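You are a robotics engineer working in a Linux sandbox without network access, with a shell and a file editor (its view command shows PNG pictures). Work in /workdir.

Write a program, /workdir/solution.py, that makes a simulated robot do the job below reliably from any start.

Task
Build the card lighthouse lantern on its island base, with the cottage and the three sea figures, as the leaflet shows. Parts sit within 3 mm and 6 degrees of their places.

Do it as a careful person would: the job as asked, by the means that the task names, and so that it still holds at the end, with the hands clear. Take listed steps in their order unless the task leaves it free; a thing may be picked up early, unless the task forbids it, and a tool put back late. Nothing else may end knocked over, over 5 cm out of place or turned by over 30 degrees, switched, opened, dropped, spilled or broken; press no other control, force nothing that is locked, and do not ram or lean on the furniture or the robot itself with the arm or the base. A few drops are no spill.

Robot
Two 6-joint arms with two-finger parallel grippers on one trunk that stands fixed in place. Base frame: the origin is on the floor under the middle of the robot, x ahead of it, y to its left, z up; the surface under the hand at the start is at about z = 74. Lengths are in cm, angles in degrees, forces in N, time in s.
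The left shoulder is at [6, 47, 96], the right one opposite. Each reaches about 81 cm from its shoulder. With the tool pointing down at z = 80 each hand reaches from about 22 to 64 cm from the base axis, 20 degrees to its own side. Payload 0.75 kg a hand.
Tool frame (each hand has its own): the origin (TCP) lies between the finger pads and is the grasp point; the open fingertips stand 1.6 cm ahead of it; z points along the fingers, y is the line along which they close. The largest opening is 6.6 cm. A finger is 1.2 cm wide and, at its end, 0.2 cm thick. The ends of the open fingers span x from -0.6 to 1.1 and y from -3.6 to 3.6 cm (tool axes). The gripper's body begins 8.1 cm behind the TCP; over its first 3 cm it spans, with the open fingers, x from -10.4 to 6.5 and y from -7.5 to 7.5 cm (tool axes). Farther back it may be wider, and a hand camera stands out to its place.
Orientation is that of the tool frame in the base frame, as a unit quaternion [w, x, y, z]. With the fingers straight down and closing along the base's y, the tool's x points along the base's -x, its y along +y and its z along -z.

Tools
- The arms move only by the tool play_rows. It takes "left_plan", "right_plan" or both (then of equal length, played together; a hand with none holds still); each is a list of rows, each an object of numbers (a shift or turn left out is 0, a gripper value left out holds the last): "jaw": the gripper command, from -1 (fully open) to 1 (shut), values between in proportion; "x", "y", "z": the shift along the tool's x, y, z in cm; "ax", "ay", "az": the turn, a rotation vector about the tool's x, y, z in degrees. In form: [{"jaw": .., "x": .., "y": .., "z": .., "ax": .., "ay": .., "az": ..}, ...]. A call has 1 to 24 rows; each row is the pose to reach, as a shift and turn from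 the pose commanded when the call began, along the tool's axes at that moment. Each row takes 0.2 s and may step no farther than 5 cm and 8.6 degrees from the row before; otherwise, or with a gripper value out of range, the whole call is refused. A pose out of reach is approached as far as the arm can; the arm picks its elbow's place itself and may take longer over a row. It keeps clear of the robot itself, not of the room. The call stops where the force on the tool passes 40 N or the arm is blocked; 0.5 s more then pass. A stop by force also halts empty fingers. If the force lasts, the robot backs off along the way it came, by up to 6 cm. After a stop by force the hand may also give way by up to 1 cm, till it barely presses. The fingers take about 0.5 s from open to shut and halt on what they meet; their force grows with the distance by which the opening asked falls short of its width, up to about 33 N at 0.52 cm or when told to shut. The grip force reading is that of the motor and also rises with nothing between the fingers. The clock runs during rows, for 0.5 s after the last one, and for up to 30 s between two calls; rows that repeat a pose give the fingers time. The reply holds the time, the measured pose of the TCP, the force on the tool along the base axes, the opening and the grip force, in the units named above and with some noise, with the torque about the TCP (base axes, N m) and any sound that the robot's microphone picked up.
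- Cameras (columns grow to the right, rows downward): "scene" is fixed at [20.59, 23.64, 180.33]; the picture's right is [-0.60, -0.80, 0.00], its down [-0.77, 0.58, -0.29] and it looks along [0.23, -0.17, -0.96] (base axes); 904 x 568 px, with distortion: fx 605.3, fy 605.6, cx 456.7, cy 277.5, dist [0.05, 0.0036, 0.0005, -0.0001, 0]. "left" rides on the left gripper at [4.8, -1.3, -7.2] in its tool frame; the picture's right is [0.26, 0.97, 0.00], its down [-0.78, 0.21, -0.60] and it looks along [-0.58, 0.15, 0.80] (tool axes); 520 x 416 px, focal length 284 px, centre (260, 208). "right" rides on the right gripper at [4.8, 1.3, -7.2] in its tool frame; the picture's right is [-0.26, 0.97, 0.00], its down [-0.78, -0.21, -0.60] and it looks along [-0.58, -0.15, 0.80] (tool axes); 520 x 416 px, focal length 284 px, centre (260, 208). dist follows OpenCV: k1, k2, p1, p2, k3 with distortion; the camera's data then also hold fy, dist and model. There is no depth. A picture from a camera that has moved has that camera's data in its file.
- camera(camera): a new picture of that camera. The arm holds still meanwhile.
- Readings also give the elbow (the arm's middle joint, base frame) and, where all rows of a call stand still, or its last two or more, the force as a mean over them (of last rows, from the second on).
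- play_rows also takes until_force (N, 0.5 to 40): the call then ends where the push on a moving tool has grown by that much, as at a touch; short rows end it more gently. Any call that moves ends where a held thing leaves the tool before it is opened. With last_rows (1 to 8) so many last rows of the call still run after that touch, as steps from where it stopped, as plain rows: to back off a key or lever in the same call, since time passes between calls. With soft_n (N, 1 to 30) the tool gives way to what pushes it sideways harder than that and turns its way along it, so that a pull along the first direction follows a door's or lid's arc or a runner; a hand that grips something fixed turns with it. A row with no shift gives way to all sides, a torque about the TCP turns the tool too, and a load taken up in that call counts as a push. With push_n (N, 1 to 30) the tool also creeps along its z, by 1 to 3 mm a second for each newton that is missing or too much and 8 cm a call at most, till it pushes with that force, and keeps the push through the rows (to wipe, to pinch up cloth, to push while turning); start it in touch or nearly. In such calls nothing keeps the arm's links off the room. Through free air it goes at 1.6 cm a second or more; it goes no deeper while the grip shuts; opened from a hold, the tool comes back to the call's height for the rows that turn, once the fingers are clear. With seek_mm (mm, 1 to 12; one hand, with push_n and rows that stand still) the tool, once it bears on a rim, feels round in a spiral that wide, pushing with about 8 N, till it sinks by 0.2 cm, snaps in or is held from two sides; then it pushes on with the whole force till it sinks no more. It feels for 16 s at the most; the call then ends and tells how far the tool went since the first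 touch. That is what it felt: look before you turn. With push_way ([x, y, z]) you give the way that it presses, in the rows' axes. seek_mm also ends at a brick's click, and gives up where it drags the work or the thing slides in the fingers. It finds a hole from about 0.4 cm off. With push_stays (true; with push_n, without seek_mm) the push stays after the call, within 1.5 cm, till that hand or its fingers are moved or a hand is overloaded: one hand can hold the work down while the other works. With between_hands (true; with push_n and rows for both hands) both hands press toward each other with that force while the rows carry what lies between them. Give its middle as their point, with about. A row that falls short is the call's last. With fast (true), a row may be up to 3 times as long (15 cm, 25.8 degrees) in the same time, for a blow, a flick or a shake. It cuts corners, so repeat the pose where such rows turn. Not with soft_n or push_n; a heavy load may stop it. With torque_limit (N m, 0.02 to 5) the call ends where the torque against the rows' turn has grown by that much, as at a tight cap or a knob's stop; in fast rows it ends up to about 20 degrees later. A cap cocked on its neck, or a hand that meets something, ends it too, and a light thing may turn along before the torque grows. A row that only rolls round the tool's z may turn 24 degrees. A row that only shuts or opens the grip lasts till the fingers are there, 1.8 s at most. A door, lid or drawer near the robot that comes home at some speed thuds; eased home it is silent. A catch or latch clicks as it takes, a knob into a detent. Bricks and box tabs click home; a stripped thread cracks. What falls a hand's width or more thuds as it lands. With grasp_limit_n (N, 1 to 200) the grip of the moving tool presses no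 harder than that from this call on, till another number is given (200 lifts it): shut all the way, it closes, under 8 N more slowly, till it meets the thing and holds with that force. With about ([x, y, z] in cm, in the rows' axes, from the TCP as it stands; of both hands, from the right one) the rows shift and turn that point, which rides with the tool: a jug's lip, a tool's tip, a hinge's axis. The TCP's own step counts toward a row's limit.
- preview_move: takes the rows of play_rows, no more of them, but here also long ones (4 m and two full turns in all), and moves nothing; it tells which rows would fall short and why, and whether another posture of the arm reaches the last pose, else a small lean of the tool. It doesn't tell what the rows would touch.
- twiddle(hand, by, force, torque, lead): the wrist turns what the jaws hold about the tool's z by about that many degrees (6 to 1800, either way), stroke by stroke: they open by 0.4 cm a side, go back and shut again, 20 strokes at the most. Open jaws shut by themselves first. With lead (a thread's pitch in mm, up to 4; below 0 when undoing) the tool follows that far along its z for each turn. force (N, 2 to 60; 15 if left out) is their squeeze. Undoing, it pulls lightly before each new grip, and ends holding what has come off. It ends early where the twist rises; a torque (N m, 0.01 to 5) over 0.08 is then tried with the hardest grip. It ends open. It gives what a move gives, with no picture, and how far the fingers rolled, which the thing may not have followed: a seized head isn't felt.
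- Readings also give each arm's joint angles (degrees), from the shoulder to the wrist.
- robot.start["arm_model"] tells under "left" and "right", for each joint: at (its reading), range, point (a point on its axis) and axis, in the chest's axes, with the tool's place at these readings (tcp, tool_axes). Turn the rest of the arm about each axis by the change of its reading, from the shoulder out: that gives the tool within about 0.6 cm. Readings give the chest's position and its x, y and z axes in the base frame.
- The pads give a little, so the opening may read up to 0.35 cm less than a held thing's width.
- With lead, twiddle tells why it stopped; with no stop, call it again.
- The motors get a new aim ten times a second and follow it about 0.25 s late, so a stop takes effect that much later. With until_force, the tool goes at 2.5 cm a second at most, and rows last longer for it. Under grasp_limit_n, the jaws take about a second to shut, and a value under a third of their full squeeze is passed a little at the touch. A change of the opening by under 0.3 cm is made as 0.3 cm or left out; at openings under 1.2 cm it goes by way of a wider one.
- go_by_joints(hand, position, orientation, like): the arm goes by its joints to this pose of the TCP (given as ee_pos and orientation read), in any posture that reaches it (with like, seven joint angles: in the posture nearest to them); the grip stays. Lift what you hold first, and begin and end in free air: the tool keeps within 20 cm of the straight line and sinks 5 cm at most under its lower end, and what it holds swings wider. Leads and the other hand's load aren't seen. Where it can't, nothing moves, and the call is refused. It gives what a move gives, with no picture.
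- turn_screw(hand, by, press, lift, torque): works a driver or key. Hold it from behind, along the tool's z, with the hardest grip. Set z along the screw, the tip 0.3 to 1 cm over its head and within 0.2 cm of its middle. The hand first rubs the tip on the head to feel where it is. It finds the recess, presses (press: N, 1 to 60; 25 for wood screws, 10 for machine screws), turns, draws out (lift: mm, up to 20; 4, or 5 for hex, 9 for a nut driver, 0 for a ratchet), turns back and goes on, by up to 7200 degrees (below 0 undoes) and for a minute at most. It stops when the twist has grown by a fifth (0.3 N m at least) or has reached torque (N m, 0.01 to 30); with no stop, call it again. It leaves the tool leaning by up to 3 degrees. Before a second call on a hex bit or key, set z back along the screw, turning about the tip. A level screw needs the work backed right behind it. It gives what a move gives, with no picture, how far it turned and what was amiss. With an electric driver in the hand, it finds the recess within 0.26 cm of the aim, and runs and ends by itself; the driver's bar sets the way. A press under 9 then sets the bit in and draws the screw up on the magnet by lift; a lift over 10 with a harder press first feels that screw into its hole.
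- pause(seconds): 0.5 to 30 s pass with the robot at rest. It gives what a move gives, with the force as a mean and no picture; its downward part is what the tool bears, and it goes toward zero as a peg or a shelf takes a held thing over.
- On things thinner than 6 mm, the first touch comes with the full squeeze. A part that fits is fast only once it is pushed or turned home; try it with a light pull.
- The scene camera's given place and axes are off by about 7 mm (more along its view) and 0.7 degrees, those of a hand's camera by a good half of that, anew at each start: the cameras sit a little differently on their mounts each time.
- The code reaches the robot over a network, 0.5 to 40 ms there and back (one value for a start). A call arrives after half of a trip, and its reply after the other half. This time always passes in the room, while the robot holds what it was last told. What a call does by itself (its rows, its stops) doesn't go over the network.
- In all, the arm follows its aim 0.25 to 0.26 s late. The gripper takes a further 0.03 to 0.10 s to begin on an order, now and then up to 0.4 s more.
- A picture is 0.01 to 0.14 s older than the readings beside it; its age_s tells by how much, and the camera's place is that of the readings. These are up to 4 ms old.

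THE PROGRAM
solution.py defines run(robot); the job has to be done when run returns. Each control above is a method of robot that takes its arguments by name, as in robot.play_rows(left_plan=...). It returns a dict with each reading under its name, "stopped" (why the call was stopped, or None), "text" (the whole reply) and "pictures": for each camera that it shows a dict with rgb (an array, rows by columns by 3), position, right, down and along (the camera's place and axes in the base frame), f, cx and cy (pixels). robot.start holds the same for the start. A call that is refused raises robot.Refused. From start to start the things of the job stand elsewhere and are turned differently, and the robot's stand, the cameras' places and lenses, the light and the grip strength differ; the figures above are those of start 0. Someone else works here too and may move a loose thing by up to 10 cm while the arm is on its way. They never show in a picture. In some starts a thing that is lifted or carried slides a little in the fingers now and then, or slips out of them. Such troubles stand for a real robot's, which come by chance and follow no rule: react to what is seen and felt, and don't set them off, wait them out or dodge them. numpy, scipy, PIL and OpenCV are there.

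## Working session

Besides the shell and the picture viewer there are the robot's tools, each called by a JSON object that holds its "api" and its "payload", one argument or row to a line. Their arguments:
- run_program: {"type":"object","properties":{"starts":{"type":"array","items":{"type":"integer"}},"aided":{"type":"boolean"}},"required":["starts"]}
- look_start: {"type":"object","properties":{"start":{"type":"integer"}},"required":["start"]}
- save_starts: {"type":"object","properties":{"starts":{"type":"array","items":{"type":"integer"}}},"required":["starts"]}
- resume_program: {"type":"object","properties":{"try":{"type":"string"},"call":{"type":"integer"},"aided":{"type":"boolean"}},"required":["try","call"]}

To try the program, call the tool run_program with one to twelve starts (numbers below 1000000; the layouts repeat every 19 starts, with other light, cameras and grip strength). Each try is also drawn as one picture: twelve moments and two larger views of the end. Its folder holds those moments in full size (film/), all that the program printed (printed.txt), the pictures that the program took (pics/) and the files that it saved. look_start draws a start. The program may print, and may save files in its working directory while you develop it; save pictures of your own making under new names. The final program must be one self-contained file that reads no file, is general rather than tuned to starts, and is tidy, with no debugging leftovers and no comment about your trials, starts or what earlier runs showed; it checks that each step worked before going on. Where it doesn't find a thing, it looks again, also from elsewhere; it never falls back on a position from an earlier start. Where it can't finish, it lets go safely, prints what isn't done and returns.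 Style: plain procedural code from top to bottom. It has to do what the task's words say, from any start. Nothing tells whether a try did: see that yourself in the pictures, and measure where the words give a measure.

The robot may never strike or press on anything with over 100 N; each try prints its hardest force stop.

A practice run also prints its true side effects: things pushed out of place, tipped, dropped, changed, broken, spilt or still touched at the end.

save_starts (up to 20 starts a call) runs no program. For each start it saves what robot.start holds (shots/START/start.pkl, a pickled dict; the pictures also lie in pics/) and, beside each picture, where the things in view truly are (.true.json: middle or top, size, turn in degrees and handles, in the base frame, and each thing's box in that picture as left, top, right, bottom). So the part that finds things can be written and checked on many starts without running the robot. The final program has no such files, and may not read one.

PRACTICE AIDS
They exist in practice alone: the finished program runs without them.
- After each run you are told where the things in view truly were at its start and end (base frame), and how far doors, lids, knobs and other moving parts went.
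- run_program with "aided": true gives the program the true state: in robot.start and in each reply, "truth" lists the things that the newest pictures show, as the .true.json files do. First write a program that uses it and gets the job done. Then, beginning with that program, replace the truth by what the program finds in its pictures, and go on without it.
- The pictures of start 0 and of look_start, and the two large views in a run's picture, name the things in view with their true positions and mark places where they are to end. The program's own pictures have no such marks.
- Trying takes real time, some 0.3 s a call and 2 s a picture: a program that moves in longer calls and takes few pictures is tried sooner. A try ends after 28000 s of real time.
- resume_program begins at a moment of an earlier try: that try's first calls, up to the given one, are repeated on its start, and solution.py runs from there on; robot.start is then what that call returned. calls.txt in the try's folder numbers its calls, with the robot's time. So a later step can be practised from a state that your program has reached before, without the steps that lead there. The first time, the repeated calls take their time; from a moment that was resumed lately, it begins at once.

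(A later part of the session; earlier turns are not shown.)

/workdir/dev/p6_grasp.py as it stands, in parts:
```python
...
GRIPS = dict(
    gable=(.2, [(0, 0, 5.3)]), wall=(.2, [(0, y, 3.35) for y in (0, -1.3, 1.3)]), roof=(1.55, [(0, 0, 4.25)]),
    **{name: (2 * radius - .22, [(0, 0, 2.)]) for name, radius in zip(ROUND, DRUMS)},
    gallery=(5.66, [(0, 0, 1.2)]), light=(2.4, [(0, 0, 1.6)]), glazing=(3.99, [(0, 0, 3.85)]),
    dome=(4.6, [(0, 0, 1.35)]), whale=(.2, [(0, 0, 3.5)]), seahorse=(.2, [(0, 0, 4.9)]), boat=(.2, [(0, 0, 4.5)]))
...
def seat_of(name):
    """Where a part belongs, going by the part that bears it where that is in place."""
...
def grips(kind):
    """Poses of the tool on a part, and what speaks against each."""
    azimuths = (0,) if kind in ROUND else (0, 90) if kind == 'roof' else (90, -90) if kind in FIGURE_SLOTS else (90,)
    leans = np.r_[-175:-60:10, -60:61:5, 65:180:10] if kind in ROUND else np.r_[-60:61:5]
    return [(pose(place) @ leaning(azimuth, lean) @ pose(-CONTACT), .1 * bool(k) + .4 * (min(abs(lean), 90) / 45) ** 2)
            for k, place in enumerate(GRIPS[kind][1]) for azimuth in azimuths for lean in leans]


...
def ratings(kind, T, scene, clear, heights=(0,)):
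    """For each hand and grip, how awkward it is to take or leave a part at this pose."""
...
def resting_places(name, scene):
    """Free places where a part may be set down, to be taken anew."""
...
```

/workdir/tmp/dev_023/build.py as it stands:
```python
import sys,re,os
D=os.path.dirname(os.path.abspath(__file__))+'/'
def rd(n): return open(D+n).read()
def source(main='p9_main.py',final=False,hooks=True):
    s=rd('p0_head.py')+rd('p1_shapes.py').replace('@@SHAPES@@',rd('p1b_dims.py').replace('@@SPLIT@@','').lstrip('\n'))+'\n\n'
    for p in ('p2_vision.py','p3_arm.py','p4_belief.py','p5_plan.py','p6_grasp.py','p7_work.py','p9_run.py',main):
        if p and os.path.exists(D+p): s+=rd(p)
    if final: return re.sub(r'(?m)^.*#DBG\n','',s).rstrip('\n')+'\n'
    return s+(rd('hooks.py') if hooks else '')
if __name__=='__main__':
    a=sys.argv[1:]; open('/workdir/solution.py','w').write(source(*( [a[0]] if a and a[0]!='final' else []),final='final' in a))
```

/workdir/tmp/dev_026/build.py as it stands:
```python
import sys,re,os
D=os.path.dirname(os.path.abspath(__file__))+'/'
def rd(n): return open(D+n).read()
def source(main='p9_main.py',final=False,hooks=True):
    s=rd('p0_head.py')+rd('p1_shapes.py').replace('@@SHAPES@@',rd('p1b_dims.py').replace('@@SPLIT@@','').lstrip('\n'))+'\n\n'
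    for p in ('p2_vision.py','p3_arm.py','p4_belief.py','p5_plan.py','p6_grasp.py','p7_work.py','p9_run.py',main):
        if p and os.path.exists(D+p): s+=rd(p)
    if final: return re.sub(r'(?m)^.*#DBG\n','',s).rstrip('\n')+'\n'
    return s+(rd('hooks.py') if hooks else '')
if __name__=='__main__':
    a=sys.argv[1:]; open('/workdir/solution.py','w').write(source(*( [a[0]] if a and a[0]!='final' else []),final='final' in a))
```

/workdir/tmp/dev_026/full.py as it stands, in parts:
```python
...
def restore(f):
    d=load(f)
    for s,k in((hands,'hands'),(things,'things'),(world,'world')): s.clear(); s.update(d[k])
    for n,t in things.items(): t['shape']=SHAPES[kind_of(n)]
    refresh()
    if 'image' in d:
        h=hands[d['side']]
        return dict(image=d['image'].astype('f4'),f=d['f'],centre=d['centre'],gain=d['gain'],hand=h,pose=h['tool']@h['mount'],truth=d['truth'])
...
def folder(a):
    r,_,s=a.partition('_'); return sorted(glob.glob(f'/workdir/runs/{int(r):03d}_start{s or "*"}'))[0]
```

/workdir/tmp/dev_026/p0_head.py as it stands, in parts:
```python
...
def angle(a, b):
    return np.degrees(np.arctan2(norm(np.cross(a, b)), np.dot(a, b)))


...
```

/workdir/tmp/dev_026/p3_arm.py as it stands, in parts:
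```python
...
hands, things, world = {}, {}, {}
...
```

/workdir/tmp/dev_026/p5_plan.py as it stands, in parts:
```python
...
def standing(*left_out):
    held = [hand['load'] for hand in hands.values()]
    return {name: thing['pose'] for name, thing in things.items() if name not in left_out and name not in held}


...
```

```bash
cd /workdir; export OMP_NUM_THREADS=1; cp -r dev tmp/dev_028; cat > tmp/d10.py <<'E'
import sys; sys.path.insert(0,'/workdir/dev')
from full import *
restore(folder('28_42')+'/end.pk')
I=things['island']['pose']; print(I[:3,3])
for s,h in hands.items(): print(s,h['error'][:6],h['failures'])
scene=standing('whale'); goal=seat_of('whale')
for place in [(0,0,3.5),(0,1.3,3.5),(0,-1.3,3.5),(0,1.8,3.6),(0,-1.8,3.5),(0,0,3.9),(0,-1.3,3.8),(0,1.3,3.9)]:
    GRIPS['whale']=(.2,[place])
    G=grips('whale'); lean=np.array([round(angle(-Z,g[0][:3,2])*np.sign(g[0][1,2])) for g in G])
    a=ratings('whale',things['whale']['pose'],scene,4); b=ratings('whale',goal['pose'],scene,goal['clear'])
    for k,s in enumerate(hands):
        t=(a+b)[k]; ok=np.isfinite(t)
        print(place,s,[(int(l),round(float(c),1)) for l,c in zip(lean[ok],t[ok])], 'last only',[(int(l),round(float(c),1)) for l,c in zip(lean,b[k]) if np.isfinite(c)])
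E
python tmp/d10.py; grep -n "PLAN whale\|PLAN seahorse\|PLAN boat" runs/028_start*/log.txt | sed 's/.*start//' | cut -c1-120
```

```text
[47.4  -7.02 74.91]
left [ 0.41 -0.11  0.08  0.61  2.41  1.45] []
right [ 1.08  0.19 -0.35 -1.43 -0.34  0.23] []
(0, 0, 3.5) left [] last only [(-55, 1.4), (-50, 0.7), (-45, 0.5), (-40, 0.4), (-35, 0.2), (-30, 0.3), (-35, 0.4), (-40, 0.4), (-45, 0.5), (-50, 0.6), (-55, 0.8), (-60, 1.0)]
(0, 0, 3.5) right [] last only []
(0, 1.3, 3.5) left [] last only [(-55, 1.4), (-50, 0.7), (-45, 0.5), (-40, 0.4), (-35, 0.3), (-30, 0.2), (-25, 0.1), (-20, 0.7), (-25, 0.5), (-30, 0.2), (-35, 0.2), (-40, 0.4), (-45, 0.5), (-50, 0.6), (-55, 0.8), (-60, 1.0)]
(0, 1.3, 3.5) right [] last only []
(0, -1.3, 3.5) left [] last only [(-55, 1.4), (-50, 0.6), (-45, 0.5), (-40, 0.4), (-35, 1.0), (-40, 1.1), (-45, 0.5), (-50, 0.6), (-55, 0.8), (-60, 1.0)]
(0, -1.3, 3.5) right [] last only []
(0, 1.8, 3.6) left [] last only [(-55, 1.2), (-50, 0.7), (-45, 0.5), (-40, 0.4), (-35, 0.3), (-30, 0.2), (-25, 0.1), (-20, 0.1), (-25, 0.1), (-30, 0.2), (-35, 0.3), (-40, 0.4), (-45, 0.5), (-50, 0.6), (-55, 0.8), (-60, 1.0)]
(0, 1.8, 3.6) right [] last only []
(0, -1.8, 3.5) left [] last only [(-55, 1.4), (-50, 0.6), (-45, 0.5), (-40, 0.5), (-45, 0.7), (-50, 0.7), (-55, 0.8), (-60, 1.0)]
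(0, -1.8, 3.5) right [(40, 2.0), (35, 1.3)] last only [(40, 1.1), (35, 0.9)]
(0, 0, 3.9) left [] last only [(-55, 0.8), (-50, 0.6), (-45, 0.5), (-40, 0.4), (-35, 0.2), (-30, 0.5), (-30, 1.3), (-35, 0.4), (-40, 0.4), (-45, 0.5), (-50, 0.6), (-55, 0.8), (-60, 1.0)]
(0, 0, 3.9) right [(45, 2.4)] last only [(50, 1.7), (45, 1.7)]
(0, -1.3, 3.8) left [] last only [(-55, 0.9), (-50, 0.6), (-45, 0.5), (-40, 0.4), (-35, 1.5), (-40, 1.4), (-45, 0.5), (-50, 0.6), (-55, 0.8), (-60, 1.0)]
(0, -1.3, 3.8) right [(40, 1.5)] last only [(40, 1.1)]
(0, 1.3, 3.9) left [] last only [(-55, 0.9), (-50, 0.7), (-45, 0.5), (-40, 0.4), (-35, 0.3), (-30, 0.2), (-25, 0.1), (-20, 1.1), (-25, 0.6), (-30, 0.2), (-35, 0.2), (-40, 0.4), (-45, 0.5), (-50, 0.6), (-55, 0.8), (-60, 1.0)]
(0, 1.3, 3.9) right [] last only []
26/log.txt:1305:664|916|1628 PLAN whale 2.70 right 45.00 True [47.30 4.98 75.47]
26/log.txt:1378:719|985|1832 PLAN seahorse 0.24 right 20.00 True [47.09 -2.63 75.47]
26/log.txt:1438:765|1044|1969 PLAN boat 0.02 right 5.00 True [46.87 -10.24 75.47]
27/log.txt:1303:678|927|1604 PLAN whale 2.73 right 20.00 False [48.02 -4.46 75.46]
27/log.txt:1366:716|973|1711 PLAN whale 1.10 left 35.00 True [47.99 10.77 75.47]
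27/log.txt:1427:756|1030|1850 PLAN seahorse 0.70 right 35.00 True [48.00 3.16 75.46]
27/log.txt:1514:823|1105|2076 PLAN boat 0.16 right 20.00 True [48.02 -4.46 75.46]
33/log.txt:1426:754|1029|2120 PLAN whale 2.65 right 45.00 True [47.25 5.27 75.47]
33/log.txt:1512:817|1104|2262 PLAN seahorse 0.22 right 20.00 True [47.14 -2.35 75.47]
33/log.txt:1580:866|1163|2355 PLAN boat 0.01 right 5.00 True [47.04 -9.96 75.47]
34/log.txt:1423:692|1090|2180 PLAN whale 2.59 right 45.00 True [47.86 5.83 75.47]
34/log.txt:1527:765|1168|2371 PLAN seahorse 0.29 right 25.00 True [47.84 -1.78 75.47]
34/log.txt:1601:823|1236|2490 PLAN boat 0.03 right 10.00 True [47.82 -9.40 75.48]
35/log.txt:1262:636|868|1471 PLAN whale 2.66 right 45.00 True [47.93 5.70 75.47]
35/log.txt:1329:684|930|1621 PLAN seahorse 0.28 right 25.00 True [47.83 -1.92 75.47]
35/log.txt:1405:740|994|1831 PLAN boat 0.04 right 10.00 True [47.73 -9.53 75.47]
36/log.txt:1298:651|867|1766 PLAN whale 2.70 right 45.00 True [47.97 5.60 75.47]
36/log.txt:1396:720|947|2062 PLAN seahorse 0.28 right 25.00 True [47.87 -2.02 75.47]
36/log.txt:1462:770|1009|2172 PLAN boat 0.04 right 10.00 True [47.76 -9.63 75.47]
38/log.txt:1267:641|881|1680 PLAN whale 2.86 right 20.00 False [47.75 -4.64 75.47]
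38/log.txt:1332:681|931|1809 PLAN whale 1.61 left 35.00 True [47.75 10.59 75.47]
38/log.txt:1391:721|992|1950 PLAN seahorse 0.66 right 30.00 True [47.75 2.98 75.47]
38/log.txt:1465:776|1055|2115 PLAN boat 0.17 right 15.00 True [47.75 -4.64 75.47]
39/log.txt:1266:640|894|1525 PLAN whale 2.56 right 45.00 True [47.44 5.20 75.47]
39/log.txt:1347:699|967|1752 PLAN seahorse 0.23 right 20.00 True [47.38 -2.42 75.47]
39/log.txt:1411:745|1025|1881 PLAN boat 0.02 right 5.00 True [47.31 -10.03 75.47]
42/log.txt:1360:686|964|1722 PLAN whale inf left 60.00 True [42.69 0.54 75.47]
42/log.txt:1362:686|964|1723 PLAN whale inf left 60.00 True [42.69 0.54 75.47]
42/log.txt:1364:686|964|1724 PLAN whale inf left 60.00 True [42.69 0.54 75.47]
42/log.txt:1366:686|964|1725 PLAN whale inf left 60.00 True [42.69 0.54 75.47]
42/log.txt:1368:686|964|1726 PLAN whale inf left 60.00 True [42.69 0.54 75.47]
42/log.txt:1370:686|964|1727 PLAN whale inf left 60.00 True [42.69 0.54 75.47]
42/log.txt:1372:686|964|1728 PLAN whale inf left 60.00 True [42.69 0.54 75.47]
42/log.txt:1374:686|964|1729 PLAN whale inf left 60.00 True [42.69 0.54 75.47]
42/log.txt:1376:686|964|1730 PLAN whale inf left 60.00 True [42.69 0.54 75.47]
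43/log.txt:1281:643|891|1554 PLAN whale 2.80 right 45.00 True [47.73 5.51 75.47]
43/log.txt:1346:685|949|1703 PLAN seahorse 0.29 right 25.00 True [47.74 -2.10 75.47]
43/log.txt:1413:740|1018|1856 PLAN boat 0.04 right 10.00 True [47.75 -9.72 75.47]
```

```bash
cd /workdir; export OMP_NUM_THREADS=1; cat > tmp/d10.py <<'E'
import sys; sys.path.insert(0,'/workdir/dev')
from full import *
restore(folder('28_42')+'/end.pk')
scene=standing('whale'); goal=seat_of('whale')
for place in [(0,0,3.5),(0,-1.3,3.7),(0,-1.8,3.6),(0,-2.2,3.6),(0,1.8,3.7)]:
    GRIPS['whale']=(.2,[place])
    G=grips('whale'); lean=np.array([round(angle(-Z,g[0][:3,2])*np.sign(g[0][1,2])) for g in G])
    P=[('first',things['whale']['pose'],4),('goal',goal['pose'],goal['clear'])]+[(str(p['pose'][:2,3]),p['pose'],p['clear']) for p in resting_places('whale',scene)]
    for nm,T,c in P:
        b=ratings('whale',T,scene,c)
        for k,s in enumerate(hands):
            print(place,nm,s,' '.join(f"{int(l)}:{c:.1f}" for l,c in zip(lean,b[k]) if np.isfinite(c)))
E
python tmp/d10.py | cut -c1-230
```

```text
(0, 0, 3.5) first left 
(0, 0, 3.5) first right -45:0.3 -40:0.2 -35:0.2 -30:0.1 -25:0.1 -20:0.1 -15:0.0 -10:0.0 -5:0.0 0:0.0 5:0.0 10:0.0 15:0.1 20:0.1 25:0.2 30:0.7 45:1.2 40:0.4 35:0.3 30:0.3 25:0.2 20:0.1 15:0.1 10:0.0 5:0.0 0:0.0 -5:0.0 -10:0.0 -15:0
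(0, 0, 3.5) goal left -55:1.4 -50:0.7 -45:0.5 -40:0.4 -35:0.2 -30:0.3 -35:0.4 -40:0.4 -45:0.5 -50:0.6 -55:0.8 -60:1.0
(0, 0, 3.5) goal right 
(0, 0, 3.5) [42.79 -7.07] left 
(0, 0, 3.5) [42.79 -7.07] right 10:0.0 15:0.1 20:0.4 25:1.4 20:0.7 15:0.1 10:0.0 5:0.1
(0, 0, 3.5) [ 42.88 -14.69] left 
(0, 0, 3.5) [ 42.88 -14.69] right -40:3.2 -35:1.1 -30:0.4 -25:0.1 -20:0.1 -15:0.0 -10:0.0 -5:0.0 0:0.0 5:0.0 10:0.0 15:0.0 20:0.1 25:0.1 30:0.2 35:0.3 40:0.4 45:0.5 50:0.7 55:0.8 60:0.9 55:1.9 50:1.8 45:0.5 40:0.4 35:0.3 30:0.2 25
(0, -1.3, 3.7) first left 
(0, -1.3, 3.7) first right -45:0.3 -40:0.2 -35:0.2 -30:0.1 -25:0.1 -20:0.1 -15:0.0 -10:0.0 -5:0.0 0:0.0 5:0.0 10:0.0 15:0.1 20:0.1 25:0.2 30:0.2 35:0.4 40:1.4 50:1.4 45:0.6 40:0.4 35:0.3 30:0.2 25:0.2 20:0.1 15:0.1 10:0.0 5:0.0 0:
(0, -1.3, 3.7) goal left -55:1.0 -50:0.6 -45:0.5 -40:0.4 -35:1.3 -40:1.5 -45:0.5 -50:0.6 -55:0.8 -60:1.0
(0, -1.3, 3.7) goal right 40:1.3
(0, -1.3, 3.7) [42.79 -7.07] left 
(0, -1.3, 3.7) [42.79 -7.07] right 0:0.8 5:0.0 10:0.0 15:0.0 20:0.1 25:0.3 30:0.5 35:0.7 40:0.8 45:1.3 40:0.8 35:0.7 30:0.5 25:0.3 20:0.1 15:0.0 10:0.0 5:0.0 0:0.0
(0, -1.3, 3.7) [ 42.88 -14.69] left 
(0, -1.3, 3.7) [ 42.88 -14.69] right -40:1.8 -35:0.7 -30:0.3 -25:0.1 -20:0.1 -15:0.0 -10:0.0 -5:0.0 0:0.0 5:0.0 10:0.0 15:0.0 20:0.1 25:0.1 30:0.2 35:0.3 40:0.4 45:0.5 50:0.6 55:0.8 60:0.9 55:1.9 50:1.8 45:0.7 40:0.4 35:0.3 30:0.2
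(0, -1.8, 3.6) first left 
(0, -1.8, 3.6) first right -45:0.3 -40:0.2 -35:0.2 -30:0.1 -25:0.1 -20:0.1 -15:0.0 -10:0.0 -5:0.0 0:0.0 5:0.0 10:0.0 15:0.1 20:0.1 25:0.2 30:0.2 35:0.3 40:0.8 50:1.7 45:0.7 40:0.4 35:0.3 30:0.2 25:0.2 20:0.1 15:0.1 10:0.0 5:0.0 0:
(0, -1.8, 3.6) goal left -55:1.2 -50:0.6 -45:0.5 -40:0.6 -45:0.7 -50:0.7 -55:0.8 -60:1.0
(0, -1.8, 3.6) goal right 40:1.2 35:1.1
(0, -1.8, 3.6) [42.79 -7.07] left 
(0, -1.8, 3.6) [42.79 -7.07] right 0:0.0 5:0.0 10:0.0 15:0.0 20:0.1 25:0.2 30:0.3 35:0.4 40:0.5 45:1.3 40:1.1 35:0.4 30:0.3 25:0.2 20:0.1 15:0.0 10:0.0 5:0.0 0:0.0 -5:0.5
(0, -1.8, 3.6) [ 42.88 -14.69] left 
(0, -1.8, 3.6) [ 42.88 -14.69] right -40:2.0 -35:1.1 -30:0.8 -25:0.4 -20:0.2 -15:0.0 -10:0.0 -5:0.0 0:0.0 5:0.0 10:0.0 15:0.0 20:0.1 25:0.1 30:0.2 35:0.3 40:0.4 45:0.5 50:0.6 55:0.8 60:0.9 55:1.9 50:1.8 45:1.5 40:0.4 35:0.3 30:0.2
(0, -2.2, 3.6) first left 
(0, -2.2, 3.6) first right -45:0.3 -40:0.2 -35:0.2 -30:0.1 -25:0.1 -20:0.1 -15:0.0 -10:0.0 -5:0.0 0:0.0 5:0.0 10:0.0 15:0.1 20:0.1 25:0.2 30:0.2 35:0.3 40:0.5 45:1.1 50:1.2 45:0.6 40:0.4 35:0.3 30:0.2 25:0.2 20:0.1 15:0.1 10:0.0 5
(0, -2.2, 3.6) goal left -55:1.2 -50:0.6 -45:0.5 -40:1.2 -45:1.3 -50:0.7 -55:0.8 -60:0.9
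(0, -2.2, 3.6) goal right 40:1.1 35:0.6
(0, -2.2, 3.6) [42.79 -7.07] left 
(0, -2.2, 3.6) [42.79 -7.07] right -5:1.0 0:0.0 5:0.0 10:0.0 15:0.0 20:0.1 25:0.1 30:0.2 35:0.3 40:0.5 45:1.3 45:1.3 40:0.7 35:0.3 30:0.2 25:0.1 20:0.1 15:0.0 10:0.0 5:0.0 0:0.0 -5:0.0
(0, -2.2, 3.6) [ 42.88 -14.69] left 
(0, -2.2, 3.6) [ 42.88 -14.69] right -30:1.3 -25:0.8 -20:0.3 -15:0.0 -10:0.0 -5:0.0 0:0.0 5:0.0 10:0.0 15:0.0 20:0.1 25:0.1 30:0.2 35:0.3 40:0.4 45:0.5 50:0.6 55:0.8 60:0.9 55:1.9 50:1.8 45:1.7 40:0.4 35:0.3 30:0.2 25:0.1 20:0.1 1
(0, 1.8, 3.7) first left 
(0, 1.8, 3.7) first right -45:0.4 -40:0.2 -35:0.2 -30:0.1 -25:0.1 -20:0.1 -15:0.0 -10:0.0 -5:0.0 0:0.0 5:0.0 10:0.0 15:0.1 20:0.1 25:0.2 30:0.2 35:0.7 35:0.7 30:0.2 25:0.2 20:0.1 15:0.1 10:0.0 5:0.0 0:0.0 -5:0.0 -10:0.0 -15:0.0 -2
(0, 1.8, 3.7) goal left -55:1.1 -50:0.7 -45:0.5 -40:0.4 -35:0.3 -30:0.2 -25:0.1 -20:0.1 -25:0.1 -30:0.2 -35:0.2 -40:0.4 -45:0.5 -50:0.6 -55:0.8 -60:1.0
(0, 1.8, 3.7) goal right 
(0, 1.8, 3.7) [42.79 -7.07] left 
(0, 1.8, 3.7) [42.79 -7.07] right 20:0.1 25:0.1 30:1.0 25:1.0 20:0.1 15:0.1
(0, 1.8, 3.7) [ 42.88 -14.69] left 
(0, 1.8, 3.7) [ 42.88 -14.69] right -20:0.1 -15:0.0 -10:0.0 -5:0.0 0:0.0 5:0.0 10:0.0 15:0.0 20:0.1 25:0.1 30:0.2 35:0.3 40:0.4 45:0.5 50:0.7 55:0.8 60:0.9 50:1.0 45:0.5 40:0.4 35:0.3 30:0.2 25:0.1 20:0.1 15:0.0 10:0.0 5:0.0 0:0.0
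```

```bash
cd /workdir; grep -h "left roof" runs/02[5-8]_start*/log.txt | cut -c1-150; grep -c "" runs/028_start*/log.txt; cat dev/p1b_dims.py | sed -n 9,10p; awk 'length>120 {c++} END {print c}' solution.py; awk 'length>130 {c++} END {print c}' solution.py
```

```text
321|871|1093   sight left roof 0.84 81 [-0.02 0.07 -0.09 -1.36 -0.93 -0.36] sd [0.05 0.06 0.07 0.40 0.41 0.37]
329|880|1103   sight left roof 0.73 66 [0.02 0.02 -0.06 -0.39 -0.35 0.10] sd [0.03 0.04 0.04 0.26 0.28 0.24]
345|892|1133   sight left roof 0.76 84 [0.02 0.00 -0.07 0.46 -1.02 -0.30] sd [0.03 0.04 0.06 0.37 0.38 0.36]
350|897|1139   sight left roof 0.69 68 [0.03 -0.00 -0.07 0.23 -0.38 -0.06] sd [0.03 0.04 0.04 0.25 0.26 0.24]
372|913|1180   sight left roof 0.22 23 [0.01 0.01 -0.02 0.02 -0.07 -0.01] sd [0.03 0.03 0.03 0.23 0.24 0.22]
372|913|1181   sight left roof 0.64 57 [0.01 0.02 -0.13 0.39 -0.51 -0.31] sd [0.03 0.04 0.06 0.37 0.42 0.38]
378|921|1191   sight left roof 0.80 91 [-0.02 0.03 -0.10 -0.90 -0.56 -0.46] sd [0.03 0.04 0.07 0.44 0.38 0.40]
378|921|1191   left roof True [0.06 0.08 0.01] 0.92 ([50.0, -12.1, 82.6], -90.0, 0)
5|6|13   sight left roof 0.89 106 [-0.00 -0.00 -0.00 0.02 -0.01 -0.00] sd [0.64 0.62 0.35 4.00 4.00 4.12]
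7|27|36   sight left roof 0.96 116 [0.02 0.02 -0.02 -0.20 -0.32 0.08] sd [0.04 0.09 0.14 0.53 0.61 0.47]
23|88|98   sight left roof 0.25 9 [0.01 -0.02 0.01 0.28 0.30 0.39] sd [0.42 0.45 0.39 7.37 7.15 6.76]
23|88|99   sight left roof 0.50 15 [0.09 0.03 -0.03 0.40 1.97 2.31] sd [0.58 0.60 0.50 9.50 9.33 9.04]
242|379|400   sight left roof 0.87 86 [0.15 -0.05 -0.07 -0.75 0.21 -1.25] sd [0.07 0.09 0.08 0.42 0.44 0.45]
253|391|412   sight left roof 0.67 64 [0.01 0.00 -0.03 -0.29 0.01 -0.33] sd [0.04 0.05 0.04 0.26 0.27 0.28]
266|400|436   sight left roof 0.77 83 [0.15 0.02 -0.01 -0.32 -0.36 -0.47] sd [0.03 0.04 0.04 0.22 0.23 0.23]
271|406|443   sight left roof 0.91 115 [0.01 -0.03 -0.06 0.37 -0.05 0.72] sd [0.05 0.04 0.06 0.39 0.37 0.47]
271|406|443   left roof True [0.08 0.08 -0.02] 1.35 ([55.0, -7.0, 82.6], -90.0, 0)
252|429|469   sight left roof 0.81 83 [0.00 -0.01 -0.16 0.50 -1.03 -0.25] sd [0.04 0.06 0.06 0.40 0.40 0.36]
260|438|478   sight left roof 0.76 78 [0.03 0.01 -0.06 0.18 -0.30 -0.07] sd [0.03 0.04 0.04 0.26 0.27 0.23]
264|440|483   sight left roof 0.67 71 [0.03 -0.00 -0.04 0.20 -0.20 -0.06] sd [0.03 0.04 0.03 0.21 0.22 0.19]
271|448|495   sight left roof 0.77 88 [-0.01 0.04 -0.14 -1.20 -0.86 -0.40] sd [0.03 0.04 0.07 0.41 0.38 0.38]
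271|448|495   left roof True [0.03 0.04 0.00] 1.02 ([50.0, -12.2, 82.6], -90.0, 0)
855|1190|1666   left roof None [0.03 0.04 0.00] 1.01 ([50.0, -12.2, 82.6], -90.0, 0)
858|1195|1670   sight left roof 0.79 111 [-0.17 0.06 0.03 -1.08 -0.80 -0.23] sd [0.20 0.20 0.15 3.00 3.00 3.00]
858|1195|1670   left roof True [-0.07 0.04 0.03] 0.40 ([50.0, -12.2, 82.6], -90.0, 0)
5|6|12   sight left roof 0.90 115 [-0.00 -0.00 -0.00 0.01 0.02 -0.01] sd [0.64 0.62 0.35 4.00 4.00 4.12]
7|24|32   sight left roof 0.95 114 [0.02 0.01 -0.05 -0.25 -0.23 0.09] sd [0.04 0.07 0.10 0.53 0.63 0.47]
23|82|91   sight left roof 0.90 22 [0.04 0.05 -0.09 0.13 0.08 0.11] sd [0.04 0.05 0.07 0.43 0.42 0.35]
218|344|380   sight left roof 0.88 83 [0.06 -0.11 0.12 0.19 -0.05 -0.01] sd [0.21 0.13 0.18 2.15 3.55 2.15]
226|352|389   sight left roof 0.80 81 [0.02 -0.01 -0.03 -0.39 0.07 -0.23] sd [0.04 0.05 0.04 0.29 0.33 0.31]
236|359|403   sight left roof 0.81 76 [-0.01 0.01 -0.03 -0.32 0.14 -0.23] sd [0.03 0.04 0.04 0.23 0.24 0.24]
242|365|412   sight left roof 0.87 104 [0.05 -0.02 -0.10 0.18 -0.05 0.53] sd [0.05 0.05 0.07 0.40 0.36 0.48]
242|365|412   left roof True [0.02 -0.06 -0.00] 1.25 ([54.9, -7.2, 82.6], -90.0, 0)
830|1094|1467   left roof None [0.01 -0.06 -0.00] 1.25 ([54.9, -7.2, 82.6], -90.0, 0)
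833|1100|1471   sight left roof 0.79 99 [-0.21 -0.01 0.00 1.19 -0.16 0.81] sd [0.20 0.20 0.15 3.00 3.00 3.00]
833|1100|1471   left roof True [-0.12 -0.04 -0.01] 0.63 ([54.9, -7.2, 82.6], -90.0, 0)
5|6|42   sight left roof 0.85 88 [-0.00 -0.01 -0.02 -0.03 0.04 0.02] sd [0.66 0.63 0.35 4.00 4.00 4.12]
233|377|742   sight left roof 0.83 77 [-0.04 -0.04 -0.10 0.57 -0.67 0.11] sd [0.05 0.06 0.07 0.41 0.38 0.37]
247|393|761   sight left roof 0.78 72 [0.03 -0.02 -0.06 0.25 -0.27 0.00] sd [0.03 0.04 0.04 0.26 0.26 0.24]
252|396|771   sight left roof 0.82 87 [0.03 -0.01 -0.04 0.21 -0.20 -0.08] sd [0.03 0.04 0.03 0.21 0.21 0.20]
258|403|782   sight left roof 0.85 105 [0.03 0.05 -0.10 -1.61 -0.48 -0.50] sd [0.03 0.04 0.08 0.47 0.41 0.44]
258|403|782   left roof True [0.03 0.02 -0.05] 1.08 ([55.0, -7.1, 82.6], 89.0, 0)
807|1098|2066   left roof None [0.03 0.03 -0.05] 1.08 ([54.9, -7.1, 82.6], 89.0, 0)
810|1104|2071   sight left roof 0.85 105 [-0.20 0.11 0.06 -1.40 -0.58 -0.25] sd [0.20 0.20 0.15 3.00 3.00 3.00]
810|1104|2071   left roof True [-0.09 0.05 -0.01] 0.56 ([54.9, -7.1, 82.6], 89.0, 0)
7|12|85   sight left roof 0.90 75 [-0.07 0.08 0.20 0.44 -0.04 -0.11] sd [0.63 0.61 0.38 4.00 4.01 4.09]
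9|38|163   sight left roof 1.00 34 [0.13 -0.19 0.20 0.44 0.51 0.25] sd [0.13 0.15 0.21 0.71 0.86 0.68]
259|412|792   sight left roof 0.82 113 [-0.06 0.13 -0.01 -1.47 -0.27 -0.05] sd [0.05 0.05 0.07 0.40 0.43 0.54]
264|418|799   sight left roof 0.54 70 [-0.03 0.06 -0.02 -0.43 -0.08 0.02] sd [0.03 0.03 0.03 0.24 0.28 0.31]
268|420|805   sight left roof 0.63 65 [-0.08 0.10 -0.03 -0.18 -0.12 -0.26] sd [0.03 0.03 0.03 0.22 0.24 0.28]
273|426|814   sight left roof 0.69 72 [-0.10 0.04 -0.06 -1.38 -0.16 0.34] sd [0.03 0.03 0.07 0.51 0.42 0.45]
273|426|814   left roof True [0.07 0.07 -0.04] 1.15 ([54.9, -2.2, 82.6], 90.0, 0)
872|1159|2174   left roof None [0.07 0.07 -0.04] 1.15 ([55.0, -2.2, 82.6], 90.0, 0)
876|1169|2181   sight left roof 0.69 74 [-0.15 0.08 0.11 -2.93 -0.67 -1.35] sd [0.20 0.20 0.15 3.00 3.00 3.00]
876|1169|2181   left roof True [-0.02 0.03 0.04] 1.85 ([55.0, -2.2, 82.6], 90.0, 0)
5|5|45   sight left roof 0.97 28 [-0.03 -0.03 -0.06 -2.30 -0.44 1.26] sd [0.73 0.63 0.36 4.00 4.00 4.11]
249|416|781   sight left roof 0.85 79 [0.02 -0.01 -0.12 0.35 -0.43 -0.13] sd [0.05 0.06 0.07 0.61 0.38 0.38]
257|425|796   sight left roof 0.30 26 [-0.03 0.02 -0.16 0.15 0.29 0.08] sd [0.03 0.04 0.04 0.27 0.26 0.24]
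273|437|832   sight left roof 0.69 64 [0.06 0.01 -0.16 0.29 -0.44 -0.02] sd [0.03 0.04 0.06 0.37 0.36 0.36]
281|445|843   sight left roof 0.78 66 [0.01 0.02 -0.11 0.02 -0.20 -0.06] sd [0.03 0.04 0.04 0.25 0.25 0.25]
294|454|872   sight left roof 0.74 74 [0.06 0.01 -0.07 0.27 -0.30 -0.16] sd [0.03 0.03 0.03 0.21 0.22 0.20]
299|461|883   sight left roof 0.81 93 [-0.00 0.03 -0.03 -1.86 -0.43 -0.22] sd [0.03 0.04 0.08 0.49 0.42 0.51]
299|461|883   left roof True [0.09 0.21 -0.08] 1.36 ([55.0, -7.0, 82.6], 90.0, 0)
923|1227|2458   left roof None [0.08 0.21 -0.08] 1.37 ([54.9, -6.9, 82.6], 90.0, 0)
926|1233|2461   sight left roof 0.78 108 [-0.27 0.12 0.10 -1.03 -0.09 0.56] sd [0.20 0.20 0.15 3.00 3.00 3.00]
926|1233|2461   left roof True [-0.10 0.26 0.00] 0.24 ([54.9, -6.9, 82.6], 90.0, 0)
5|5|34   sight left roof 0.85 119 [-0.00 0.01 0.01 0.02 -0.00 0.10] sd [0.65 0.63 0.36 4.00 4.00 4.12]
25|109|393   sight left roof 0.89 83 [0.03 0.11 0.07 -0.11 -0.04 -0.31] sd [0.04 0.05 0.05 0.41 0.34 0.32]
51|219|685   sight left roof 0.88 59 [0.01 0.07 0.14 0.06 -0.09 -0.19] sd [0.07 0.08 0.08 0.33 0.28 0.28]
254|529|1112   sight left roof 0.83 82 [0.03 -0.06 -0.12 0.84 -0.39 0.05] sd [0.05 0.06 0.07 0.40 0.37 0.37]
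262|538|1121   sight left roof 0.84 84 [0.03 0.01 -0.08 0.16 -0.30 0.04] sd [0.03 0.04 0.04 0.25 0.25 0.24]
267|541|1129   sight left roof 0.87 94 [0.03 -0.01 -0.05 0.11 -0.21 -0.01] sd [0.03 0.04 0.03 0.21 0.21 0.20]
272|547|1137   sight left roof 0.85 104 [-0.02 0.03 -0.10 -1.36 0.35 0.47] sd [0.03 0.04 0.07 0.44 0.39 0.44]
272|547|1137   left roof True [0.11 0.01 -0.03] 1.06 ([55.0, -7.1, 82.6], 90.0, 0)
876|1296|2555   left roof None [0.10 0.00 -0.03] 1.08 ([55.0, -7.2, 82.6], 90.0, 0)
879|1302|2559   sight left roof 0.85 121 [-0.21 0.01 0.04 -0.97 0.97 0.55] sd [0.20 0.20 0.15 3.00 3.00 3.00]
879|1302|2559   left roof True [-0.07 -0.04 -0.01] 0.38 ([55.0, -7.2, 82.6], 90.0, 0)
5|6|32   sight left roof 0.89 104 [-0.00 0.10 0.15 0.43 0.14 -0.16] sd [0.65 0.63 0.35 4.00 4.00 4.12]
221|354|716   sight left roof 0.86 80 [0.03 -0.06 -0.15 0.87 -0.29 0.07] sd [0.05 0.06 0.07 0.41 0.38 0.37]
226|359|725   sight left roof 0.75 69 [0.02 0.00 -0.09 0.14 -0.07 -0.04] sd [0.03 0.04 0.04 0.25 0.26 0.24]
230|362|735   sight left roof 0.83 82 [0.02 0.01 -0.06 0.12 -0.23 -0.05] sd [0.03 0.04 0.03 0.21 0.22 0.20]
235|368|744   sight left roof 0.89 107 [-0.06 -0.01 -0.15 0.18 0.07 -0.18] sd [0.03 0.04 0.07 0.43 0.39 0.43]
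235|368|744   left roof True [0.11 0.01 0.02] 1.29 ([55.0, -7.1, 82.6], 90.0, 0)
781|1043|1939   left roof None [0.11 0.01 0.02] 1.29 ([54.9, -7.2, 82.6], 90.0, 0)
785|1053|1951   sight left roof 0.73 99 [-0.18 -0.11 -0.03 1.25 0.68 -0.13] sd [0.20 0.20 0.15 3.00 3.00 3.00]
785|1053|1951   left roof True [-0.03 -0.05 -0.01] 0.20 ([54.9, -7.2, 82.6], 90.0, 0)
5|5|41   sight left roof 0.87 148 [-0.11 -0.48 -0.59 -1.21 -0.38 0.97] sd [0.67 0.64 0.36 4.00 4.00 4.12]
219|343|699   sight left roof 0.83 77 [0.08 -0.05 -0.21 0.74 -0.32 0.09] sd [0.04 0.06 0.07 0.41 0.37 0.37]
224|347|705   sight left roof 0.72 59 [0.04 0.00 -0.07 0.16 -0.28 -0.01] sd [0.03 0.04 0.04 0.26 0.26 0.24]
228|350|712   sight left roof 0.81 85 [0.03 0.02 -0.09 0.06 -0.24 -0.05] sd [0.03 0.04 0.03 0.21 0.22 0.20]
235|358|725   sight left roof 0.86 103 [0.05 0.01 -0.12 0.32 -0.86 -0.11] sd [0.03 0.04 0.07 0.46 0.37 0.40]
235|358|725   left roof True [-0.03 0.08 0.01] 1.38 ([54.9, -7.1, 82.6], 90.0, 0)
824|1069|2261   left roof None [-0.03 0.08 0.01] 1.37 ([54.9, -7.1, 82.6], 90.0, 0)
827|1075|2265   sight left roof 0.69 90 [-0.15 -0.03 -0.04 1.18 -0.15 0.12] sd [0.20 0.20 0.15 3.00 3.00 3.00]
827|1075|2265   left roof True [-0.13 0.09 -0.04] 0.47 ([54.9, -7.1, 82.6], 90.0, 0)
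5|6|48   sight left roof 0.99 82 [0.00 0.03 0.04 0.09 -0.05 0.02] sd [0.70 0.62 0.35 4.00 4.00 4.13]
221|365|746   sight left roof 0.84 88 [-0.03 -0.04 -0.13 0.63 -0.39 0.06] sd [0.05 0.05 0.07 0.40 0.38 0.38]
235|380|764   sight left roof 0.77 82 [0.02 -0.01 -0.07 0.26 -0.18 0.03] sd [0.03 0.04 0.04 0.25 0.26 0.24]
242|385|781   sight left roof 0.80 79 [0.01 -0.01 -0.04 0.21 -0.23 -0.11] sd [0.03 0.03 0.03 0.21 0.21 0.20]
247|392|793   sight left roof 0.87 98 [-0.01 0.04 -0.10 -1.53 -0.52 -0.66] sd [0.03 0.04 0.07 0.46 0.39 0.44]
247|392|793   left roof True [0.06 0.04 -0.05] 1.20 ([55.0, -2.1, 82.6], -89.0, 0)
823|1107|2181   left roof None [0.06 0.04 -0.05] 1.20 ([54.9, -2.0, 82.6], -90.0, 0)
827|1117|2186   sight left roof 0.73 98 [-0.23 0.20 0.16 -3.01 -1.70 -2.48] sd [0.20 0.20 0.15 3.00 3.00 3.00]
827|1117|2186   left roof True [-0.06 0.11 0.07] 2.11 ([54.9, -2.0, 82.6], -90.0, 0)
5|6|25   sight left roof 0.98 53 [0.05 -0.17 -0.13 -1.17 0.82 0.39] sd [0.71 0.63 0.36 4.00 4.00 4.11]
219|360|697   sight left roof 0.89 81 [-0.01 0.05 -0.10 -1.16 -0.40 -0.45] sd [0.04 0.06 0.07 0.42 0.36 0.37]
227|368|707   sight left roof 0.76 78 [-0.00 0.03 -0.05 -0.54 -0.19 -0.12] sd [0.03 0.04 0.04 0.26 0.25 0.24]
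231|371|716   sight left roof 0.78 78 [0.00 0.03 -0.07 -0.24 -0.18 -0.13] sd [0.03 0.04 0.03 0.22 0.21 0.20]
237|379|729   sight left roof 0.83 93 [0.01 0.03 -0.11 -1.19 -0.69 -0.38] sd [0.03 0.04 0.08 0.45 0.39 0.42]
237|379|729   left roof True [0.04 0.10 -0.01] 1.00 ([55.0, -7.1, 82.6], -90.0, 0)
787|1077|1995   left roof None [0.04 0.10 -0.01] 1.00 ([55.0, -7.2, 82.6], -90.0, 0)
790|1083|2002   sight left roof 0.82 108 [-0.25 -0.00 0.05 -0.75 -0.89 -0.54] sd [0.20 0.20 0.15 3.00 3.00 3.00]
790|1083|2002   left roof True [-0.11 0.06 0.02] 0.49 ([55.0, -7.2, 82.6], -90.0, 0)
7|22|102   sight left roof 0.94 94 [0.00 -0.01 -0.01 0.28 -0.09 0.16] sd [0.47 0.42 0.35 4.00 4.00 4.02]
25|91|324   sight left roof 0.83 80 [0.05 0.04 -0.06 -0.14 0.12 -0.12] sd [0.04 0.05 0.05 0.37 0.44 0.33]
260|435|788   sight left roof 0.84 88 [-0.03 -0.05 -0.14 0.61 -1.35 -0.15] sd [0.04 0.06 0.07 0.40 0.41 0.36]
268|444|800   sight left roof 0.71 67 [0.03 0.00 -0.05 0.20 -0.48 -0.15] sd [0.03 0.04 0.04 0.26 0.27 0.24]
272|446|809   sight left roof 0.77 73 [-0.04 -0.01 -0.09 0.14 -0.13 -0.05] sd [0.03 0.04 0.03 0.22 0.22 0.20]
278|453|820   sight left roof 0.76 89 [0.01 0.03 0.01 -1.55 -0.71 -0.26] sd [0.03 0.04 0.07 0.47 0.41 0.38]
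278|453|820   left roof True [0.05 0.02 -0.05] 1.61 ([50.0, -12.1, 82.6], 90.0, 0)
5|6|48   sight left roof 0.92 118 [-0.00 -0.01 -0.01 0.00 0.01 -0.03] sd [0.68 0.63 0.36 4.00 4.00 4.11]
25|83|294   sight left roof 0.84 69 [0.00 0.01 0.03 -0.27 0.03 0.02] sd [0.04 0.05 0.05 0.36 0.33 0.31]
233|378|734   sight left roof 0.83 77 [-0.05 0.05 -0.08 -1.16 -0.64 -0.55] sd [0.05 0.06 0.06 0.39 0.37 0.37]
238|383|741   sight left roof 0.79 78 [-0.01 0.03 -0.04 -0.48 -0.22 -0.02] sd [0.03 0.04 0.04 0.25 0.25 0.24]
242|386|748   sight left roof 0.84 88 [0.02 0.03 -0.06 -0.30 -0.20 -0.13] sd [0.03 0.03 0.03 0.21 0.20 0.20]
247|392|757   sight left roof 0.86 103 [-0.05 0.02 -0.08 -1.30 0.12 0.64] sd [0.03 0.04 0.07 0.42 0.38 0.43]
247|392|757   left roof True [0.08 0.03 -0.03] 1.03 ([55.0, -7.1, 82.6], 90.0, 0)
795|1075|2045   left roof None [0.08 0.03 -0.03] 1.03 ([55.0, -7.2, 82.6], 90.0, 0)
799|1085|2053   sight left roof 0.86 95 [-0.29 0.04 0.07 -0.88 -0.46 0.53] sd [0.20 0.20 0.15 3.00 3.00 3.00]
799|1085|2053   left roof True [-0.11 0.02 0.02] 0.82 ([55.0, -7.2, 82.6], 90.0, 0)
runs/028_start26/log.txt:1514
runs/028_start27/log.txt:1599
runs/028_start33/log.txt:1670
runs/028_start34/log.txt:1681
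runs/028_start35/log.txt:1483
runs/028_start36/log.txt:1549
runs/028_start38/log.txt:1544
runs/028_start39/log.txt:1490
runs/028_start42/log.txt:1380
runs/028_start43/log.txt:1504
COAST = [(6.65, 10.12), (5.75, 10.77), (4.56, 10.84), (4.11, 11.24), (3.36, 11.58), (2.63, 11.63), (1.88, 11.36), (1.1, 10.8), (0.2, 10.78), (-0.46, 10.5), (-1.04, 9.82), (-1.42, 9.01), (-1.75, 7.35), (-1.81, 5.93), (-2.16, 4.77), (-2.45, 2.66), (-2.46, 1.22), (-2.17, -1.62), (-2.29, -4.87), (-2.16, -6.38), (-1.93, -7.37), (-1.52, -8.33), (-0.79, -9.31), (-0.0, -10.69), (0.48, -11.18), (1.08, -11.49), (1.89, -11.45), (2.92, -10.83), (3.41, -11.15), (3.89, -11.43), (4.7, -11.48), (5.31, -11.22), (6.07, -10.26), (6.65, -9.0)]
DRUMS = (3., 2.8, 2.6, 2.4, 2.2)
35
19
```

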